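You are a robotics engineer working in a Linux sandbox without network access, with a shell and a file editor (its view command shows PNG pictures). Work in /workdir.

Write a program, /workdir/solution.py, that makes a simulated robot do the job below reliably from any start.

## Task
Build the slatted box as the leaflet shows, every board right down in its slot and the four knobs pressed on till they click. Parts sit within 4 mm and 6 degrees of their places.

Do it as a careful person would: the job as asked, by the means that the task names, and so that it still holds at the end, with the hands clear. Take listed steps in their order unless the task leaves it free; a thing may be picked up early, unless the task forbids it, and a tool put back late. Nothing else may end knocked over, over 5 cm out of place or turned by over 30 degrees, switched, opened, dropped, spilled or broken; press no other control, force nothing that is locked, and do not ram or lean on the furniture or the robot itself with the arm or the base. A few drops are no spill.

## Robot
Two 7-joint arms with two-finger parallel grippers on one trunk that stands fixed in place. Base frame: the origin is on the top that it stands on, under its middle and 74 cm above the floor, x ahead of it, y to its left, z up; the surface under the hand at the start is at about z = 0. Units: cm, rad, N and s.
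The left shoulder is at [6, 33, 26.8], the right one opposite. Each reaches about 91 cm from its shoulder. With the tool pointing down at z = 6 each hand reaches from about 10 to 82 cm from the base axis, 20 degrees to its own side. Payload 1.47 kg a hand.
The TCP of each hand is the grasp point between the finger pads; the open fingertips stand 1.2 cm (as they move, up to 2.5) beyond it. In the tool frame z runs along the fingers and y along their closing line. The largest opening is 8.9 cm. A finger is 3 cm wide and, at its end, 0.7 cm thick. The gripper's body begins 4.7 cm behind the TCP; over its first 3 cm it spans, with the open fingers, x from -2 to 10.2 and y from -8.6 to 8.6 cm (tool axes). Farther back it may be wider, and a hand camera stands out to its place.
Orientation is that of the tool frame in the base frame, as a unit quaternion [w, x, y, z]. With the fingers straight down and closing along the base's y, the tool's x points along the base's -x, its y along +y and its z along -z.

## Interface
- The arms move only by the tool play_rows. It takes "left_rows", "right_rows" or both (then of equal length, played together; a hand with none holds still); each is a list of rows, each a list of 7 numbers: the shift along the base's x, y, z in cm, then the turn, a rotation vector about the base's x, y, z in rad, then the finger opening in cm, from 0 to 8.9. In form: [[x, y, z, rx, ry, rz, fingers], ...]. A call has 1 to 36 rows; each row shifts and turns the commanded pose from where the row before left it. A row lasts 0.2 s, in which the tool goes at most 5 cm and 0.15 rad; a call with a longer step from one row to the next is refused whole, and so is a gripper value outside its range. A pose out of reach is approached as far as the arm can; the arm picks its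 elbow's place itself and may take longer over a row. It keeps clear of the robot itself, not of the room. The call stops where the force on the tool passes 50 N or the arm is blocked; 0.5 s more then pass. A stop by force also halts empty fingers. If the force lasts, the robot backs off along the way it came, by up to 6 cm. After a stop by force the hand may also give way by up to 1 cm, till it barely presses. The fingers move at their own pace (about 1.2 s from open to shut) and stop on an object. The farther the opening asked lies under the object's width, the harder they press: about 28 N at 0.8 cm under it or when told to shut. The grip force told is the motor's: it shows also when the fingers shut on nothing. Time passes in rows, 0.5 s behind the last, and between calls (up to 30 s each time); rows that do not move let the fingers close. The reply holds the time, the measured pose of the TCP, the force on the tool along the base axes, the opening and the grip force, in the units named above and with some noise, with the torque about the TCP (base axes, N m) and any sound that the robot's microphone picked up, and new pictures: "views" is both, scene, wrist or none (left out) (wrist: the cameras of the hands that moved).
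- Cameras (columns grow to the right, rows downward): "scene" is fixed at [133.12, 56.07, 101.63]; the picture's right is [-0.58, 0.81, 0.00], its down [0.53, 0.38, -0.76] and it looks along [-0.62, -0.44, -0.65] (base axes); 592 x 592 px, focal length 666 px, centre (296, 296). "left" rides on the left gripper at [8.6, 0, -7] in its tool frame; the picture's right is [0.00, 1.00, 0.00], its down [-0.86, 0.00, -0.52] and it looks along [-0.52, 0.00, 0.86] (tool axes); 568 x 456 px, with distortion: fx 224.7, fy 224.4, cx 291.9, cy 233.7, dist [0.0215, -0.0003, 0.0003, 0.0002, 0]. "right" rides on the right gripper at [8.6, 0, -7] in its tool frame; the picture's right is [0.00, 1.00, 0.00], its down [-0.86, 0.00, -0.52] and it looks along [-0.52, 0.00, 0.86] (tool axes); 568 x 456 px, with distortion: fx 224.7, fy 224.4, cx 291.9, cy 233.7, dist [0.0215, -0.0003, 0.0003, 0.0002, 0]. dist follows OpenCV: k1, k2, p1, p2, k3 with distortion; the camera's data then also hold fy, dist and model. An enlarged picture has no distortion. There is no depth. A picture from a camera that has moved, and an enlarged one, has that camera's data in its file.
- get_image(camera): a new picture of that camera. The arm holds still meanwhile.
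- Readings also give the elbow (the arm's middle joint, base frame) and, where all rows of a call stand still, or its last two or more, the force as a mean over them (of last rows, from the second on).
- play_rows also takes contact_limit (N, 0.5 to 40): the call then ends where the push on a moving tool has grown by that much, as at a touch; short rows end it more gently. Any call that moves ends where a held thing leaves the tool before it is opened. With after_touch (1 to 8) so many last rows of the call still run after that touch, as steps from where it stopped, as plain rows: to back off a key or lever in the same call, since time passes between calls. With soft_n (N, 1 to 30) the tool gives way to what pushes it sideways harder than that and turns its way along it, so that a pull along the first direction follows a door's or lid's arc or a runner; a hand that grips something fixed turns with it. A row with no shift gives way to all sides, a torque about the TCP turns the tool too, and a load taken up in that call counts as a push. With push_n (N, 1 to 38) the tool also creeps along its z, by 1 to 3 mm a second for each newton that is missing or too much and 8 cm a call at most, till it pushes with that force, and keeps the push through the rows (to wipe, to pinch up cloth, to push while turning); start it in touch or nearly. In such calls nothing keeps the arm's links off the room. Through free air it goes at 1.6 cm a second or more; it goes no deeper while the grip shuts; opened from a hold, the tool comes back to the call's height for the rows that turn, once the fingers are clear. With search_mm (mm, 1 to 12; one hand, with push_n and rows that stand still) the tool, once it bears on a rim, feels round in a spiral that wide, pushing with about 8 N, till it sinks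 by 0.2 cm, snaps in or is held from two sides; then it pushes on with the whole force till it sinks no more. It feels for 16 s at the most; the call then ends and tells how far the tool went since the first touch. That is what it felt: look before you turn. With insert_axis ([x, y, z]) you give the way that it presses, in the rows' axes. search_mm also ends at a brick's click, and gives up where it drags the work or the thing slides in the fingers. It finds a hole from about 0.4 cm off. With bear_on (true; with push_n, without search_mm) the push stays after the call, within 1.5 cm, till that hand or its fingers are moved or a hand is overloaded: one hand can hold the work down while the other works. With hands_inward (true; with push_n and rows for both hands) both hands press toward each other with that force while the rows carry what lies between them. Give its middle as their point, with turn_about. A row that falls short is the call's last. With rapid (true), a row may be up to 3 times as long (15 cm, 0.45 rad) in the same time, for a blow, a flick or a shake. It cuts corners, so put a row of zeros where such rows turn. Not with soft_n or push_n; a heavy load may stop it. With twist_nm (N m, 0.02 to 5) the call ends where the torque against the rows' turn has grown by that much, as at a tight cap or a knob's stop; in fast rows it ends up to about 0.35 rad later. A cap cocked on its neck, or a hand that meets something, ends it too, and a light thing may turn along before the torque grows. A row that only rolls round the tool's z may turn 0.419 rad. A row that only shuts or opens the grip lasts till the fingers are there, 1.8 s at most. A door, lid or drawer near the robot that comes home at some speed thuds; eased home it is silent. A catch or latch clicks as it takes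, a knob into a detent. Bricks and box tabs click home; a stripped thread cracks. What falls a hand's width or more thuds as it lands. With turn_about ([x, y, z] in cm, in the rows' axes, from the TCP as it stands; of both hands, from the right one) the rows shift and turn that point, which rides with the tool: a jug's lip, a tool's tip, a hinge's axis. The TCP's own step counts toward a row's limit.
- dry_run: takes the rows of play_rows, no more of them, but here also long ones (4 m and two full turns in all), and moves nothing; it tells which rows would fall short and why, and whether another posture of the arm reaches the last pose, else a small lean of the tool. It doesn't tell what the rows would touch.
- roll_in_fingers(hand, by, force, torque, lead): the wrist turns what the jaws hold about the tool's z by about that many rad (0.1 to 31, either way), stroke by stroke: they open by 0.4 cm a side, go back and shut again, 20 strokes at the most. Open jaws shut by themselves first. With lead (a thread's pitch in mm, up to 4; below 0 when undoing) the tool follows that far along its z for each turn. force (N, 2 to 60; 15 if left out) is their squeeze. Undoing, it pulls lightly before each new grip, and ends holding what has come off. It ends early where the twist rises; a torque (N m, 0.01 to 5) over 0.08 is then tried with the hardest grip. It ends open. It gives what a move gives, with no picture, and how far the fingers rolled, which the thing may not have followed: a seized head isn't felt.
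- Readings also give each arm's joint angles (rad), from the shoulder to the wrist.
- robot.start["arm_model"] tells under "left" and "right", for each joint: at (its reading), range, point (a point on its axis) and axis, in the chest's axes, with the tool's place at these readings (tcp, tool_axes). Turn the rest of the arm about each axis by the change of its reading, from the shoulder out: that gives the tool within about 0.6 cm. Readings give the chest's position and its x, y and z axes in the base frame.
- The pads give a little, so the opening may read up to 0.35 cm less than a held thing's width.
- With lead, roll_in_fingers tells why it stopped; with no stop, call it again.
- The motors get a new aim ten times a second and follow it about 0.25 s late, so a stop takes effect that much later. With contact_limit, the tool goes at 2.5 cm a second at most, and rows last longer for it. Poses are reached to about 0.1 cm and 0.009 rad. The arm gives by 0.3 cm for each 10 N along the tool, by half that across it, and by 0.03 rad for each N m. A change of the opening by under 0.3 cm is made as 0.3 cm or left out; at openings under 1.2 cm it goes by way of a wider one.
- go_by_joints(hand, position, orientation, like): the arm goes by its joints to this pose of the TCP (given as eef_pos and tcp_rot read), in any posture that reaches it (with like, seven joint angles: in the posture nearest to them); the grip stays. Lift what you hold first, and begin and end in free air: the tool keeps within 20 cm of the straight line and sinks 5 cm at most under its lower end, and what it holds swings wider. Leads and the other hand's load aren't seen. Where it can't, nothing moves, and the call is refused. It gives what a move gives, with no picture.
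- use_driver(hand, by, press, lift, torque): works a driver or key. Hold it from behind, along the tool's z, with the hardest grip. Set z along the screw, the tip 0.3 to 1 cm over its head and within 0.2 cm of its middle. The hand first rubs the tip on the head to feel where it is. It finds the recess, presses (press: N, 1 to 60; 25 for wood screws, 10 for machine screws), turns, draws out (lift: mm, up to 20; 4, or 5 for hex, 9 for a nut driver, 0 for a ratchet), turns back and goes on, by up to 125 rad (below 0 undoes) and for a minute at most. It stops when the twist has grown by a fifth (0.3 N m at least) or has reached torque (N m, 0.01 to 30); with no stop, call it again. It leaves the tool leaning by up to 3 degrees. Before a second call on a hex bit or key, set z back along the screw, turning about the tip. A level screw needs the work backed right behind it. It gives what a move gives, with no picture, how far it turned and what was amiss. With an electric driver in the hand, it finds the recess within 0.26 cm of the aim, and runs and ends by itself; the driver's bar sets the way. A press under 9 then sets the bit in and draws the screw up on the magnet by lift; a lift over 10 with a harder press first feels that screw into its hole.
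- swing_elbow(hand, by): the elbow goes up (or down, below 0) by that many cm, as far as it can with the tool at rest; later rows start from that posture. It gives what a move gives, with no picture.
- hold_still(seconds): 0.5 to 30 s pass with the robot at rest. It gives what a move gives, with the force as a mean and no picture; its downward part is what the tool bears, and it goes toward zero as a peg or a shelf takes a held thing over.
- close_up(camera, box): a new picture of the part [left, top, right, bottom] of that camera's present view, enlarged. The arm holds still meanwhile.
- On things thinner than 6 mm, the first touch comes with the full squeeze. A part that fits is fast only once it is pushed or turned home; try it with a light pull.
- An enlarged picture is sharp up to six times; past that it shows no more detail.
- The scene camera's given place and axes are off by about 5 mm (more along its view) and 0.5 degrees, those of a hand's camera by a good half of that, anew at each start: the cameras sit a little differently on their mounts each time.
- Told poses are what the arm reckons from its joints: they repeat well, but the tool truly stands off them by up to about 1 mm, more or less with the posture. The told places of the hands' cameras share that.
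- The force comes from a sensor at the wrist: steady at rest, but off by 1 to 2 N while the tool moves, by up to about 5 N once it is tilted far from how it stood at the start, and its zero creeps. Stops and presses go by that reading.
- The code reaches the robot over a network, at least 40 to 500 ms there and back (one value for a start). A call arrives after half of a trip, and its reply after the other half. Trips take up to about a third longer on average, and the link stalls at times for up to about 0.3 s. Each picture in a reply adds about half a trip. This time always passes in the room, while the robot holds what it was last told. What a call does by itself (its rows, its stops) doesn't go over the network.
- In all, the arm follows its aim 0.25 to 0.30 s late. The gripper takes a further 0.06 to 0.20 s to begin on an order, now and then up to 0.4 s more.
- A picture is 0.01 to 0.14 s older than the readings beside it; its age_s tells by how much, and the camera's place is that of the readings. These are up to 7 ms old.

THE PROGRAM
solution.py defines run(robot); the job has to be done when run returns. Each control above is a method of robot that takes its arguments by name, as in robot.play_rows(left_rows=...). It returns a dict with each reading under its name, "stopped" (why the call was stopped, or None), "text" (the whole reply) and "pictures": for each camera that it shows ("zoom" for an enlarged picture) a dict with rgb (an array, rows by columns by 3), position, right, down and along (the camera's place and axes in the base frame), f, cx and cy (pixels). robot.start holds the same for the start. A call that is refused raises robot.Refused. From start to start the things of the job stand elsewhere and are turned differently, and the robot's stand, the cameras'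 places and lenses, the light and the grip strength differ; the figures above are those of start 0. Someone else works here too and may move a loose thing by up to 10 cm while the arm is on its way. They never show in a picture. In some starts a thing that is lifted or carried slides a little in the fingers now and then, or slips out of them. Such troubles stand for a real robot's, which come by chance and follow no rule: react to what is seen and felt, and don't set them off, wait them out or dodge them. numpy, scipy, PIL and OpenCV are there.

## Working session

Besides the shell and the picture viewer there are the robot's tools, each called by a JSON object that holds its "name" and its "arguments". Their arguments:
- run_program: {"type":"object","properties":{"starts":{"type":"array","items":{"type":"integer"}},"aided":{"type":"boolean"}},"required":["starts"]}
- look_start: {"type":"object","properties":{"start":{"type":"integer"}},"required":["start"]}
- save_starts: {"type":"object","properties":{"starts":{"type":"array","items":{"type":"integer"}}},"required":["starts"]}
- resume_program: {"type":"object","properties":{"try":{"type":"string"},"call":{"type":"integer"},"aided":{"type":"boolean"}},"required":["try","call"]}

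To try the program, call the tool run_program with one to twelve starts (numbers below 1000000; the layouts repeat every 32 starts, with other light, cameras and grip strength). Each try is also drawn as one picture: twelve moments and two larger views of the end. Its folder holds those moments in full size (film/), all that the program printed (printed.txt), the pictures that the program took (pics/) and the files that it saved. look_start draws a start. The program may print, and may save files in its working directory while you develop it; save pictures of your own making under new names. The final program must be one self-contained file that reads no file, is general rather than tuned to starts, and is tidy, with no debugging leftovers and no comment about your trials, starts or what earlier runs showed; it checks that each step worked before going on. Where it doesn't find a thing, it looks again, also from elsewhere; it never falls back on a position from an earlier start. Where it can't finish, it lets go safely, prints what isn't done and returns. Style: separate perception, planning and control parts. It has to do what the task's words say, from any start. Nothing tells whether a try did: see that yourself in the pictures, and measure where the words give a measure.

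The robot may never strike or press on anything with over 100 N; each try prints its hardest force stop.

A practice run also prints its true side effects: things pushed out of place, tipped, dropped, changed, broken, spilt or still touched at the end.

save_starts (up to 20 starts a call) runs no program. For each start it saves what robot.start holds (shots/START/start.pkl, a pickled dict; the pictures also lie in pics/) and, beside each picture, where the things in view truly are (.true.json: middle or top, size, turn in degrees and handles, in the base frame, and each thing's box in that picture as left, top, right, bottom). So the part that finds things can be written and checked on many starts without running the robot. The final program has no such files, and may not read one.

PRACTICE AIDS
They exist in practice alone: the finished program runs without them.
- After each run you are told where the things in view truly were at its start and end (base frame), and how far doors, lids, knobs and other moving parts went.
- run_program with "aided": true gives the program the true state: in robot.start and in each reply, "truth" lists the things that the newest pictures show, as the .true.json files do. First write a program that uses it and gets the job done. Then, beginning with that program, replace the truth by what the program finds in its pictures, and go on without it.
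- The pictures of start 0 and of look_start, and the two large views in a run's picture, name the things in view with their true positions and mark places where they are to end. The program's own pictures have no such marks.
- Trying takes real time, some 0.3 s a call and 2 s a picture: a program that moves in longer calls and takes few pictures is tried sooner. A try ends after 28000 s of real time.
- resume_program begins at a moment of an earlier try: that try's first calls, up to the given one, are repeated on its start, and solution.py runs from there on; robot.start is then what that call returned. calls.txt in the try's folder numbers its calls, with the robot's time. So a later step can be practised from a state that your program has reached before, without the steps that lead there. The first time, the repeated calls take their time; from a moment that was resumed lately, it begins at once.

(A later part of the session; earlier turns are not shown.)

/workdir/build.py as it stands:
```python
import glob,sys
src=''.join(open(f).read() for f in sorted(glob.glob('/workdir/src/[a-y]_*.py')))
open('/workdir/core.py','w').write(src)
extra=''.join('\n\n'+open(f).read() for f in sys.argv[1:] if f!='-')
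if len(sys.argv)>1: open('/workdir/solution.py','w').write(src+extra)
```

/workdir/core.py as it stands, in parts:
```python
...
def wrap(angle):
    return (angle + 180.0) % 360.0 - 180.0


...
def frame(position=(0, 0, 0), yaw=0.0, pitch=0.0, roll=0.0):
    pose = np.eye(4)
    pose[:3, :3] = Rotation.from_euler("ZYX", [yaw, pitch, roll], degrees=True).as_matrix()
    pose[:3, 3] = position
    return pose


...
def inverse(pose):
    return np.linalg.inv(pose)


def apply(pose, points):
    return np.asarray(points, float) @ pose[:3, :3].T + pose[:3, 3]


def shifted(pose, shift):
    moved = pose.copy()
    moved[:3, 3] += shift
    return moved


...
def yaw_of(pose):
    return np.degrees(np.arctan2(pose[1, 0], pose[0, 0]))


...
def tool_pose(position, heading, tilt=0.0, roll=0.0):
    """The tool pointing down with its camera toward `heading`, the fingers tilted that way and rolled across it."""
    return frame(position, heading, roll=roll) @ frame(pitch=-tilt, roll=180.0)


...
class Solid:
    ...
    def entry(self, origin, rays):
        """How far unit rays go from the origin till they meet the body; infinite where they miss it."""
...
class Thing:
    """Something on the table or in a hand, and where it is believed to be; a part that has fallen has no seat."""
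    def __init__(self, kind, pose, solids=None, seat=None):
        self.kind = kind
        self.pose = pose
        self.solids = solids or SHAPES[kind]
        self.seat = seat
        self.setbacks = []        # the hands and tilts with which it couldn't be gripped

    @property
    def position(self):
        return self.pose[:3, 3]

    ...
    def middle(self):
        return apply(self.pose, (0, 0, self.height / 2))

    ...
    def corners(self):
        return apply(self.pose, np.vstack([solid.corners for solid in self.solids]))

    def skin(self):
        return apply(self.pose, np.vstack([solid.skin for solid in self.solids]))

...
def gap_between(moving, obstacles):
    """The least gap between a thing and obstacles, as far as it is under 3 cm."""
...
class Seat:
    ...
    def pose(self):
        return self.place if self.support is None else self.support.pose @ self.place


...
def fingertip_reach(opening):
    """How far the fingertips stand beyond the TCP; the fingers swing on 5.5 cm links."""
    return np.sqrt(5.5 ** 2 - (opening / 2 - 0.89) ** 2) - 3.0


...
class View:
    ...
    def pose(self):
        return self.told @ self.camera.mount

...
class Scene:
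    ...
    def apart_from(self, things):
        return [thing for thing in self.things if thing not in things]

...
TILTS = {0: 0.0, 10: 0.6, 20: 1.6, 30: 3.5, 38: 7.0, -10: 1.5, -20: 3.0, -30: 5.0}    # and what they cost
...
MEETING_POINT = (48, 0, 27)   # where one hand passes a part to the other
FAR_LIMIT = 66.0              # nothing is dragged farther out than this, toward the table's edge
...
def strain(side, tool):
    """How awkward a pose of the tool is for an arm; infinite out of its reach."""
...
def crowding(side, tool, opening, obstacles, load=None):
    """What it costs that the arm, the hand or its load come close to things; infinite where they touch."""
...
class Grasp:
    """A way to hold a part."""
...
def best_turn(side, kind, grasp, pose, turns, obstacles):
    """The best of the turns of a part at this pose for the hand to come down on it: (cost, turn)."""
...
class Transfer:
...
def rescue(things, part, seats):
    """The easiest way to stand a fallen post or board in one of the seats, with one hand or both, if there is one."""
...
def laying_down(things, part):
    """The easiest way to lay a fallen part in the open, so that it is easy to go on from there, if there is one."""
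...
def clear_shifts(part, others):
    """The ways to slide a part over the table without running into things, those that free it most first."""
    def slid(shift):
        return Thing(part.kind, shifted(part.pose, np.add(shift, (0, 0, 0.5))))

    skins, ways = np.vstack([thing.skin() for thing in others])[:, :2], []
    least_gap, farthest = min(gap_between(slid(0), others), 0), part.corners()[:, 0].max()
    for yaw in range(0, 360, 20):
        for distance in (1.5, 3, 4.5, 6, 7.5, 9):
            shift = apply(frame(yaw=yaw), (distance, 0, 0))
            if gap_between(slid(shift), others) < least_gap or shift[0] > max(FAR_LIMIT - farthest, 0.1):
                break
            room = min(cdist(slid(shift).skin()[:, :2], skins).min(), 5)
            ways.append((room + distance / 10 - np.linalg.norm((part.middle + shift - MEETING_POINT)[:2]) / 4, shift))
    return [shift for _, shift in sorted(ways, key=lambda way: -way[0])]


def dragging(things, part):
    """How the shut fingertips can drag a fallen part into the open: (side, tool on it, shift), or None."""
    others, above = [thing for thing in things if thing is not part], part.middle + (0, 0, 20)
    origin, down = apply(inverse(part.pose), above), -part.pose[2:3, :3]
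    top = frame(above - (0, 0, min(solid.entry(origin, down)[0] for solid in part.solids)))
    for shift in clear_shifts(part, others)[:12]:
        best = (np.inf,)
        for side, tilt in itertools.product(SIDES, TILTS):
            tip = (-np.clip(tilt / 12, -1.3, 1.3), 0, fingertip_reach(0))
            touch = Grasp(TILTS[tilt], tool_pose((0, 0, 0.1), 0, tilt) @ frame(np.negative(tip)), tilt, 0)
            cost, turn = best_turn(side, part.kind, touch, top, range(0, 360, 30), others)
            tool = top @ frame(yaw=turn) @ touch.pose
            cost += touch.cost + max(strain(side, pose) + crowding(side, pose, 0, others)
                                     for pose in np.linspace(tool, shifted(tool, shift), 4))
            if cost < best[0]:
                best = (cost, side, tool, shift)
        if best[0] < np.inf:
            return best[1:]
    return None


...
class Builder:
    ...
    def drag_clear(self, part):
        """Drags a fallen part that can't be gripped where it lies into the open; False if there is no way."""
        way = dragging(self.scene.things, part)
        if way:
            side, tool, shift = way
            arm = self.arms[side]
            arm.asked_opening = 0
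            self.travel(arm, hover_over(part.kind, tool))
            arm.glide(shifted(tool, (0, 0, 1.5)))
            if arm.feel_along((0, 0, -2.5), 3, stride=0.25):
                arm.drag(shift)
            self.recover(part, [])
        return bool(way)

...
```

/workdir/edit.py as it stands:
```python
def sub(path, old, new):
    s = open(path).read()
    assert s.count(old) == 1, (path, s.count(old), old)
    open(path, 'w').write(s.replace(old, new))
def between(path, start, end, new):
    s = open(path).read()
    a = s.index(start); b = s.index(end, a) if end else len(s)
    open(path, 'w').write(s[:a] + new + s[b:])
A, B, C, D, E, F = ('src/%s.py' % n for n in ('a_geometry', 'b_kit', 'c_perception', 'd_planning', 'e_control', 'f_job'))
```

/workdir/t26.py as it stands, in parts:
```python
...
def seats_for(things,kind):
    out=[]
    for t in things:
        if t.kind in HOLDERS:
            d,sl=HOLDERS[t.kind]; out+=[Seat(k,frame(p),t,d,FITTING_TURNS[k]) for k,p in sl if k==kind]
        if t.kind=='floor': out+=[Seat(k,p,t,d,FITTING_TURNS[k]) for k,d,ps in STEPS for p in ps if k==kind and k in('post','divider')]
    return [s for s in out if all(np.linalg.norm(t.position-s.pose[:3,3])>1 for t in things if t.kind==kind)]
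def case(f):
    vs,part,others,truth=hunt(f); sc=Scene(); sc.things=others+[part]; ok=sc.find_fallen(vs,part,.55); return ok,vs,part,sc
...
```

```bash
cd /workdir && cat src/e_control.py
```

```text
# ======================================================================================================
# Control
# ======================================================================================================

ROWS_PER_CALL = 36
ROW_SHIFT, ROW_TURN = 4.8, 0.146                 # cm and rad: the most that a row is given
USUAL_JOINTS = [-0.3, 0, 2.0, 0, 1.3, 0]         # rad, from the second joint on: the elbow up, the hand down


class Astray(Exception):
    """A part has left the fingers, has turned askew in them, or isn't where it was."""


def in_rows(start, goal):
    """The poses that lead to the goal in steps that fit in a row."""
    step = step_between(start, goal)
    count = 1 + int(max(np.linalg.norm(step[:3]) / ROW_SHIFT, np.linalg.norm(step[3:]) / ROW_TURN))
    return [stepped(start, step * k / count) for k in range(1, count + 1)]


class Eye:
    """A camera, fixed or on a hand."""

    def __init__(self, robot, name):
        self.robot, self.name = robot, name
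        self.camera = Camera(np.eye(4))
        self.lens = robot.start["pictures"][name]
        self.start_pose = View(self.camera, self.lens).told

    def look(self, pose, things, blockers):
        """A picture from this pose of the camera, enlarged as far as it still takes in the things."""
        size = np.array(self.lens["rgb"].shape[1::-1])
        low, high = np.zeros(2), size
        if things:
            local = apply(inverse(pose @ self.camera.mount), np.vstack([thing.skin() for thing in things]))
            local[:, 2] = np.maximum(local[:, 2], 1)
            slopes = np.vstack([(local[:, :2] + margin) / local[:, 2:] for margin in (-1.0, 1.0)])
            pixels = np.clip(self.lens["f"] * slopes + (self.lens["cx"], self.lens["cy"]), 0, size)
            half = size / 2 * max(np.max(np.ptp(pixels, axis=0) / size), 1 / 5)
            middle = np.clip((pixels.min(0) + pixels.max(0)) / 2, half, size - half)
            low, high = middle - half, middle + half
        reply = self.robot.close_up(camera=self.name, box=[int(round(value)) for value in (*low, *high)])
        return View(self.camera, reply["pictures"]["zoom"], blockers)


class Arm:
    """One arm with its hand and camera: the last readings, and the moves that it makes."""

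    def __init__(self, robot, side):
        self.robot, self.side = robot, side
        self.eye = Eye(robot, side)
        self.asked_opening = 8.9
        self.load = None          # the part in the fingers and how it is held
        self.clicks = 0           # how many have been heard
        self.take_in(robot.start)
        self.aim = self.tool      # the commanded pose, from which the next rows count
        self.eye_in_tool = inverse(self.tool) @ self.eye.start_pose

    def take_in(self, reply):
        w, x, y, z = reply[f"{self.side}_tcp_rot"]
        self.tool = frame(reply[f"{self.side}_eef_pos"])
        self.tool[:3, :3] = Rotation.from_quat([x, y, z, w]).as_matrix()
        self.opening = reply[f"{self.side}_opening"]
        self.elbow = np.array(reply[f"{self.side}_elbow"])
        self.joints = reply[f"{self.side}_joint angles"]
        self.clicks += "snap" in str(reply.get("heard"))
        if self.load:
            part, grasp = self.load
            part.pose = self.tool @ inverse(grasp.pose)
            lost = "left the tool" in str(reply["stopped"]) or self.opening < 0.3
            if lost or not self.holds(grasp):
                self.load = None if lost else (part, replace(grasp, width=self.opening))
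                self.aim = self.tool
                raise Astray

    def send(self, steps, **options):
        """Plays rows of shifts and turns; tells why they were stopped, if they were."""
        rows = np.round([[*step, self.asked_opening] for step in steps], 5).tolist()
        reply = self.robot.play_rows(**{f"{self.side}_rows": rows}, **options)
        self.take_in(reply)
        return reply["stopped"]

    def play(self, poses, **options):
        """Takes the tool through the poses; False if it is stopped or falls short."""
        poses = [pose for leg in zip([self.aim, *poses], poses) for pose in in_rows(*leg)]
        for first in range(0, len(poses), ROWS_PER_CALL):
            batch = poses[first:first + ROWS_PER_CALL]
            stopped = self.send([step_between(*pair) for pair in zip([self.aim, *batch], batch)], **options)
            miss = step_between(batch[-1], self.tool)
            self.aim = self.tool if stopped or np.linalg.norm(miss) > 0.2 else stepped(batch[-1], 0.4 * miss)
            if stopped or not is_near(self.tool, batch[-1], 2.0, 8):
                return False
        return True

    def glide(self, *goals, stride=2.0):
        stations = [self.aim, *goals]
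        return self.play([pose for leg in zip(stations, goals) for pose in sweep(self.side, *leg, stride)])

    def untwist(self):
        """Rolls the hand to the middle of its joint's range."""
        turn = self.joints[6] * (1 if self.side == "right" else -1)
        self.play([stepped(self.aim, (0, 0, 0, 0, 0, turn * share)) for share in (0.5, 1)])

    def is_flipped(self):
        """Whether the wrist has turned over, so that it would soon meet its joints' ends."""
        return abs(self.joints[4]) > 2.0

    def regain_posture(self, facing=0.0):
        """Lifts the hand clear of everything, and brings the arm to its usual posture, facing this way."""
        self.glide(aloft(self.side, self.aim))
        goal = frame(SHOULDERS[self.side] * (1, 1, 0), facing) @ tool_pose((42, 0, HIGH_WAY + 4), 0)
        orientation = np.roll(Rotation.from_matrix(goal[:3, :3]).as_quat(), 1)
        with suppress(self.robot.Refused):
            self.take_in(self.robot.go_by_joints(hand=self.side, position=goal[:3, 3].tolist(),
                                                 orientation=orientation.tolist(),
                                                 like=[float(np.radians(facing)), *USUAL_JOINTS]))
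        self.aim = self.tool

    def raise_elbow(self):
        """The elbow drifts as the arm moves; up, it keeps the arm off the leaflet's stand."""
        if np.linalg.norm(self.elbow - top_elbow(self.side, self.tool)) > 4:
            self.take_in(self.robot.swing_elbow(hand=self.side, by=30))
            self.aim = self.tool

    def follow(self, stations):
        """Goes fast along a route; False if it doesn't get to the end."""
        for station in stations:
            if not self.glide(station, stride=3.5):
                return False
            self.raise_elbow()
        return True

    def rise(self, height):
        self.glide(shifted(self.aim, (0, 0, height)))

    def rise_to(self, height):
        if self.aim[2, 3] < height - 0.2:
            self.glide(at_height(self.aim, height))

    def feel_along(self, shift, limit, stride=0.5):
        """Shifts the tool unless the push on it grows by the limit; True at such a touch."""
        count = int(np.linalg.norm(shift) / stride) + 1
        poses = [shifted(self.aim, np.multiply(shift, k / count)) for k in range(1, count + 1)]
        return not self.play(poses, contact_limit=limit)

    def settle(self, goal, points=((0, 0, 0),), tolerance=0.1):
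        """Takes out what is left of the sideways error of these points of the tool frame, unless it is held up."""
        for _ in range(3):
            misses = apply(goal, points) - apply(self.tool, points)
            if np.linalg.norm(misses[:, :2], axis=1).max() <= tolerance or np.abs(misses[:, 2]).max() > 0.5:
                break
            self.play([goal])

    def press(self, forces):
        """Presses down with these forces in turn till it clicks, and eases off: the tool's pose at the last force.

        The arm gives sideways under the load, which is steered against.
        """
        start, clicks = self.tool, self.clicks
        for force in forces:
            drift = (self.tool - start)[:2, 3]
            self.send([(*(-drift / 4), 0, 0, 0, 0)] * 6, push_n=force, insert_axis=[0, 0, -1])
            if self.clicks > clicks:
                break
        pressed = self.tool
        self.send([(0, 0, 1, 0, 0, 0)] * (2 + force // 10))
        self.aim = self.tool
        return pressed

    def drag(self, shift):
        """Shifts the tool while it bears lightly on what is under it."""
        self.send([(*shift / ROWS_PER_CALL, 0, 0, 0)] * ROWS_PER_CALL, push_n=5, insert_axis=[0, 0, -1])
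        self.aim = self.tool

    def grip(self, opening):
        self.asked_opening = opening
        self.play([self.aim])

    def release(self):
        grasp, self.load = self.load[1], None
        self.grip(grasp.opening)

    def holds(self, grasp):
        return abs(self.opening - grasp.width) < 0.3

    def look(self, things=(), blockers=()):
        hand = Thing("hand", self.tool, hand_shape(round(self.opening, 1)))
        return self.eye.look(self.tool @ self.eye_in_tool, things, [hand, *blockers])

    def body(self):
        """The hand and the links, as they may hide things from another camera."""
        joints = [SHOULDERS[self.side], self.elbow, wrist_of(self.side, self.tool)]
        ball = 6.5 * np.vstack([np.eye(3), -np.eye(3)])
        links = [Solid(np.vstack([first + ball, second + ball]), "hand") for first, second in zip(joints, joints[1:])]
        return [Thing("hand", self.tool, [*hand_shape(round(self.opening, 1)), CAMERA_HOUSING]),
                Thing("links", frame(), links)]
```

```bash
cd /workdir && python - <<'E'
from edit import *
sub(B,'''        self.setbacks = []        # the hands and tilts with which it couldn't be gripped
''','''        self.setbacks = []        # the hands and tilts with which it couldn't be gripped
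        self.dead_ends = []       # the places from which it had to be dragged
''')
sub(D,'''    for yaw in range(0, 360, 20):
        for distance in (1.5, 3, 4.5, 6, 7.5, 9):''','''    for yaw in yaw_of(part.pose) + np.arange(0, 360, 18):
        for distance in (1.5, 3, 4.5, 6, 7.5, 9):''')
sub(D,'''            room = min(cdist(slid(shift).skin()[:, :2], skins).min(), 5)
            ways.append((room + distance / 10 - np.linalg.norm((part.middle + shift - MEETING_POINT)[:2]) / 4, shift))
''','''            end, room = part.middle + shift, min(cdist(slid(shift).skin()[:, :2], skins).min(), 5)
            repeats = sum(max(4 - np.linalg.norm((end - place)[:2]), 0) for place in part.dead_ends)
            ways.append((room + distance / 10 - np.linalg.norm((end - MEETING_POINT)[:2]) / 4 - repeats, shift))
''')
sub(F,'''            arm = self.arms[side]
            arm.asked_opening = 0
''','''            arm = self.arms[side]
            part.dead_ends.append(part.middle)
            arm.asked_opening = 0
''')
E
python build.py; cat th.py | head -40
cat > t50.py <<'E'
from t26 import *
ok,vs,part,sc=case('runs/'+sys.argv[1]+'.pkl')
for t in sc.things:
    t.dead_ends=[]
for k in range(6):
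    t0=time.time()
    t=part.kind!='knob' and rescue(sc.things,part,seats_for(sc.apart_from([part]),part.kind)) or laying_down(sc.things,part)
    print(part.middle.round(1),t and (t.side,round(t.cost,1),t.grasp.pose[:3,3].round(1)))
    if t and k: break
    w=dragging(sc.things,part); print('  drag',w and (w[0],w[2].round(1)),'%.0fs'%(time.time()-t0))
    if not w: break
    part.dead_ends.append(part.middle); part.pose=shifted(part.pose,w[2]*.8)
E
python t50.py 029_start179/hunt314; python t50.py 029_start179/hunt332
```

```text
from dv import *
import glob,sys
def hunt(f):
    H=pickle.load(open(f,'rb')); vs=[]
    for d in H['views']:
        t=d['told']; cam=Camera(d['mount'],d['cast'])
        pic=dict(rgb=cv2.imdecode(d['rgb'],1),f=d['focal'],cx=d['centre'][0]+.5,cy=d['centre'][1]+.5,right=t[:3,0],down=t[:3,1],along=t[:3,2],position=t[:3,3])
        vs.append(View(cam,pic,[Thing('hand',p,[Solid(c,'hand') for c in cs]) for p,cs in d['blockers']]))
    un=lambda k,p,pl: Thing(k,p,PLAIN_POST if pl else None)
    return vs,un(*H['part']),[un(*o) for o in H['others']],H['truth']
def hunts(kind,pat='runs/*/hunt*.pkl'):
    return [f for f in sorted(glob.glob(pat)) if kind in pickle.load(open(f,'rb'))['part'][0]]
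[ 65.5 -32.8   2.7] None
  drag ('right', array([-0.5, -1.4,  0. ])) 2s
[ 65.1 -34.    2.7] None
  drag ('right', array([0. , 1.5, 0. ])) 1s
[ 65.1 -32.8   2.7] None
  drag ('right', array([-0. , -1.5,  0. ])) 1s
[ 65.1 -34.    2.7] None
  drag ('right', array([0. , 1.5, 0. ])) 1s
[ 65.1 -32.8   2.7] None
  drag ('right', array([-0. , -1.5,  0. ])) 1s
[ 65.1 -34.    2.7] None
  drag ('right', array([0. , 1.5, 0. ])) 1s
[ 65.3 -34.    2.6] None
  drag ('right', array([0. , 1.5, 0. ])) 1s
[ 65.3 -32.8   2.6] None
  drag ('right', array([-0.1, -6. ,  0. ])) 2s
[ 65.2 -37.6   2.6] None
  drag ('right', array([-0. , -1.5,  0. ])) 2s
[ 65.2 -38.8   2.6] None
  drag ('right', array([-0.1, -3. ,  0. ])) 2s
[ 65.1 -41.2   2.6] ('right', np.float64(28.3), array([6. , 2.6, 2.3]))
```

```bash
cd /workdir && cat > t51.py <<'E'
from t26 import *
ok,vs,part,sc=case('runs/'+sys.argv[1]+'.pkl')
others=sc.apart_from([part])
print(part.middle.round(1),yaw_of(part.pose),part.corners()[:,0].max())
for yaw in yaw_of(part.pose)+np.arange(0,360,18):
    print(round(wrap(yaw)),[round(gap_between(Thing(part.kind,shifted(part.pose,apply(frame(yaw=yaw),(d,0,0.5)))),others),2) for d in (0,1.5,3,4.5,6,7.5,9)])
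print([s.round(1) for s in clear_shifts(part,others)])
E
python t51.py 029_start179/hunt314 | sed 's/np.float64//g'; python t51.py 029_start179/hunt291 | sed 's/np.float64//g'
```

```text
[ 65.5 -32.8   2.7] -91.39068910885369 67.98559351448321
-91 [(0.36), (0.35), (0.17), (0.27), (0.35), (0.34), (0.35)]
-73 [(0.36), (0.35), (0.35), (0.35), (0.35), (0.35), (0.36)]
-55 [(0.36), (0.35), (0.35), (0.36), (0.36), (0.37), (0.39)]
-37 [(0.36), (0.35), (0.36), (0.37), (0.37), (1.28), (2.12)]
-19 [(0.36), (0.36), (0.36), (0.37), (0.96), (2.26), 3.0]
-1 [(0.36), (0.36), (0.36), (0.37), (1.19), (2.78), 3.0]
17 [(0.36), (0.36), (-0.02), (-0.08), (0.97), (1.9), (2.87)]
35 [(0.36), (0.02), (-0.66), (-0.8), (-0.12), (0.97), (1.24)]
53 [(0.36), (-0.22), (-0.83), (-0.83), (-0.8), (-0.33), (-0.05)]
71 [(0.36), (-0.35), (-0.86), (-0.4), (-0.32), (-0.69), (-0.51)]
89 [(0.36), (-0.39), (-0.71), (-0.85), (-0.66), (-0.49), (-0.47)]
107 [(0.36), (-0.34), (-0.93), (-0.41), (-0.35), (-0.35), (-0.34)]
125 [(0.36), (-0.35), (-0.35), (-0.34), (-0.35), (-0.35), (-0.34)]
143 [(0.36), (-0.34), (-0.34), (-0.35), (-0.35), (-0.34), (0.35)]
161 [(0.36), (-0.35), (-0.35), (-0.35), (-0.35), (0.36), (0.28)]
179 [(0.36), (-0.34), (-0.35), (-0.35), (-0.35), (0.36), (-0.16)]
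-163 [(0.36), (-0.35), (-0.35), (-0.35), (-0.35), (0.04), (-0.0)]
-145 [(0.36), (-0.35), (-0.35), (-0.35), (-0.35), (-0.34), (0.35)]
-127 [(0.36), (-0.34), (-0.35), (-0.35), (-0.35), (-0.35), (-0.35)]
-109 [(0.36), (0.01), (-0.34), (-0.35), (-0.34), (-0.35), (-0.35)]
[array([-0.5, -1.4,  0. ]), array([-0. , -1.5,  0. ]), array([-0.1, -3. ,  0. ]), array([-0.1, -4.5,  0. ]), array([-0.1, -6. ,  0. ]), array([-0.2, -7.5,  0. ]), array([-0.2, -9. ,  0. ])]
[ 64.9 -32.6   2.6] -91.61965027597712 67.44809784680216
-92 [(-0.08), (-0.08), (-0.34), (-0.3), (-0.17), (-0.05), (0.08)]
-74 [(-0.08), (0.23), (0.22), (0.21), (0.2), (0.19), (0.18)]
-56 [(-0.08), (0.24), (0.23), (0.22), (0.21), (0.19), (0.18)]
-38 [(-0.08), (0.24), (0.23), (0.22), (0.22), (0.75), (1.88)]
-20 [(-0.08), (0.24), (0.24), (0.23), (0.49), (1.73), 3.0]
-2 [(-0.08), (0.25), (0.25), (0.25), (0.76), (2.05), 3.0]
16 [(-0.08), (0.25), (-0.21), (-0.4), (0.49), (1.34), (2.4)]
34 [(-0.08), (-0.17), (-0.7), (-0.79), (-0.32), (0.46), (0.85)]
52 [(-0.08), (-0.39), (-0.9), (-0.78), (-0.74), (-0.52), (-0.33)]
70 [(-0.08), (-0.49), (-0.88), (-0.48), (-0.35), (-0.46), (-0.73)]
88 [(-0.08), (-0.58), (-0.89), (-0.78), (-0.89), (-0.78), (-0.9)]
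106 [(-0.08), (-0.39), (-0.47), (-0.35), (-0.34), (-0.33), (-0.33)]
124 [(-0.08), (-0.35), (-0.33), (-0.35), (-0.35), (-0.34), (-0.34)]
142 [(-0.08), (-0.35), (-0.34), (-0.34), (-0.35), (0.19), (0.11)]
160 [(-0.08), (-0.35), (-0.33), (-0.34), (-0.35), (0.27), (-0.26)]
178 [(-0.08), (-0.35), (-0.35), (-0.35), (-0.25), (0.25), (-0.34)]
-164 [(-0.08), (-0.35), (-0.34), (-0.35), (-0.35), (0.23), (-0.34)]
-146 [(-0.08), (-0.35), (-0.34), (-0.35), (-0.35), (-0.35), (0.2)]
-128 [(-0.08), (-0.35), (-0.35), (-0.34), (-0.35), (-0.35), (-0.35)]
-110 [(-0.08), (-0.35), (-0.35), (-0.34), (-0.34), (-0.35), (-0.35)]
[]
```

```bash
cd /workdir && cat > t52.py <<'E'
from t26 import *
ok,vs,part,sc=case('runs/'+sys.argv[1]+'.pkl')
things=sc.things; others=sc.apart_from([part]); above=part.middle+(0,0,20)
origin, down = apply(inverse(part.pose), above), -part.pose[2:3, :3]
top = frame(above - (0, 0, min(solid.entry(origin, down)[0] for solid in part.solids)))
print([(t.kind,t.position.round(0)) for t in things if t.kind in('leaflet','cream slat')])
for side,tilt in itertools.product(['right'],TILTS):
    tip = (-np.clip(tilt / 12, -1.3, 1.3), 0, fingertip_reach(0))
    touch = Grasp(TILTS[tilt], tool_pose((0, 0, 0.1), 0, tilt) @ frame(np.negative(tip)), tilt, 0)
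    cost, turn = best_turn(side, part.kind, touch, top, range(0, 360, 30), others)
    tool = top @ frame(yaw=turn) @ touch.pose
    print(tilt,round(cost,1),turn,[(round(float(strain(side,p)),1),round(float(crowding(side,p,0,[o for o in others if o.kind=='leaflet'])),1),round(float(crowding(side,p,0,[o for o in others if o.kind!='leaflet'])),1)) for p in np.linspace(tool,shifted(tool,(-.2,-9,0)),4)])
E
python t52.py 029_start179/hunt314
```

```text
[('cream slat', array([ 53., -35.,   1.])), ('cream slat', array([ 62., -36.,   1.])), ('leaflet', array([ 32., -12.,   0.]))]
0 0.1 0 [(0.0, 0.0, 0.0), (0.0, 0.0, 0.0), (0.0, 0.0, 0.0), (0.0, 0.0, 0.0)]
10 0.0 0 [(0.0, 0.0, 0.0), (0.0, 0.0, 0.0), (0.0, 0.0, 0.0), (0.0, 0.0, 0.0)]
20 0.0 0 [(0.0, 0.0, 0.0), (0.0, 0.0, 0.0), (0.0, 0.0, 0.0), (0.0, 0.0, 0.0)]
30 0.0 0 [(0.0, 0.0, 0.0), (0.0, 0.0, 0.0), (0.0, 0.0, 0.0), (0.0, 0.0, 0.0)]
38 0.0 0 [(0.0, 0.0, 0.0), (0.0, 0.0, 0.0), (0.0, 0.0, 0.0), (0.0, 0.0, 0.0)]
-10 0.9 300 [(0.4, 0.0, 0.0), (0.3, 0.0, 0.0), (0.3, 0.0, 0.0), (0.3, 0.0, 0.0)]
-20 0.9 270 [(0.8, 0.0, 0.0), (0.8, 0.0, 0.0), (0.7, 0.0, 0.0), (0.7, 0.0, 0.0)]
-30 0.9 270 [(0.8, 0.0, 0.0), (0.8, 0.0, 0.0), (0.7, 0.0, 0.0), (0.7, 0.0, 0.0)]
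```

```bash
cd /workdir && python - <<'E'
from edit import *
sub(D,'''np.arange(0, 360, 18):
        for distance''','''np.arange(0, 360, 7.5):
        for distance''')
sub(D,'max(FAR_LIMIT - farthest, 0.1)','max(FAR_LIMIT - farthest, 0.8)')
sub(D,'clear_shifts(part, others)[:12]','clear_shifts(part, others)[:30]')
E
python build.py; for h in 273 291 314 332; do python t50.py 029_start179/hunt$h; echo; done; python t50.py 029_start176/hunt261;  python t50.py 029_start206/hunt213; python t50.py 029_start178/hunt174
```

```text
[ 64.9 -31.2   4. ] None
  drag ('right', array([0.3, 1.5, 0. ])) 1s
[ 65.2 -30.1   4. ] None
  drag ('right', array([-0.3, -6. ,  0. ])) 1s
[ 64.9 -34.9   4. ] None
  drag ('right', array([-0.3, -1.5,  0. ])) 1s
[ 64.7 -36.    4. ] None
  drag ('right', array([-0.1, -3. ,  0. ])) 1s
[ 64.6 -38.4   4. ] None
  drag ('right', array([-0.3, -1.5,  0. ])) 1s
[ 64.4 -39.6   4. ] None
  drag ('right', array([-0.1, -3. ,  0. ])) 1s

[ 64.9 -32.6   2.6] ('right', np.float64(26.6), array([-6. , -2.2,  2.3]))
  drag ('right', array([ 0.7, -1.3,  0. ])) 4s
[ 65.4 -33.7   2.6] None
  drag ('right', array([-0.1, -3. ,  0. ])) 1s
[ 65.4 -36.1   2.6] None
  drag ('right', array([-0.5, -3. ,  0. ])) 2s
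[ 65.  -38.5   2.6] None
  drag ('right', array([-0.2, -1.5,  0. ])) 1s
[ 64.8 -39.6   2.6] None
  drag ('right', array([-0.1, -3. ,  0. ])) 1s
[ 64.7 -42.    2.6] ('right', np.float64(3.8), array([ 6. , -2.6,  2.3]))

[ 65.5 -32.8   2.7] None
  drag ('right', array([-0.4, -1.4,  0. ])) 1s
[ 65.1 -34.    2.7] None
  drag ('right', array([ 0.3, -3. ,  0. ])) 1s
[ 65.4 -36.4   2.7] None
  drag ('right', array([-0.2, -1.5,  0. ])) 2s
[ 65.2 -37.6   2.7] None
  drag ('right', array([-0.5, -3. ,  0. ])) 2s
[ 64.8 -39.9   2.7] None
  drag ('right', array([ 0.2, -1.5,  0. ])) 1s
[ 64.9 -41.1   2.7] None
  drag ('right', array([-0.1, -3. ,  0. ])) 2s

[ 65.3 -34.    2.6] None
  drag ('right', array([-0.2,  1.5,  0. ])) 1s
[ 65.2 -32.8   2.6] None
  drag ('right', array([ 0.7, -6. ,  0. ])) 1s
[ 65.7 -37.6   2.6] ('right', np.float64(25.7), array([6. , 2.2, 2.3]))

[ 53.8 -16.5   0.4] None
  drag ('right', array([-8.8,  1.8,  0. ])) 2s
[ 46.8 -15.1   0.4] ('left', np.float64(15.6), array([-6. ,  2.6,  2.3]))
[58.3  0.7  1.5] None
  drag ('left', array([-7. , -5.7,  0. ])) 2s
[52.8 -3.8  1.5] ('left', np.float64(18.9), array([-3. , -2.7,  2.3]))
[62.2 12.4  6.3] None
  drag ('left', array([-8.6, -2.6,  0. ])) 2s
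[55.3 10.3  6.3] ('right', np.float64(0.7), array([0. , 0. , 8.2]))
```

```bash
cd /workdir && python build.py - && awk 'length>120' solution.py | wc -l && python -m pyflakes solution.py 2>&1 | head; python -c "import solution" && cp -r src src_v26 && cp solution.py sol_v26.py; wc solution.py
```

```text
0
python3.13: No module named pyflakes
  2121  12545 103153 solution.py
```

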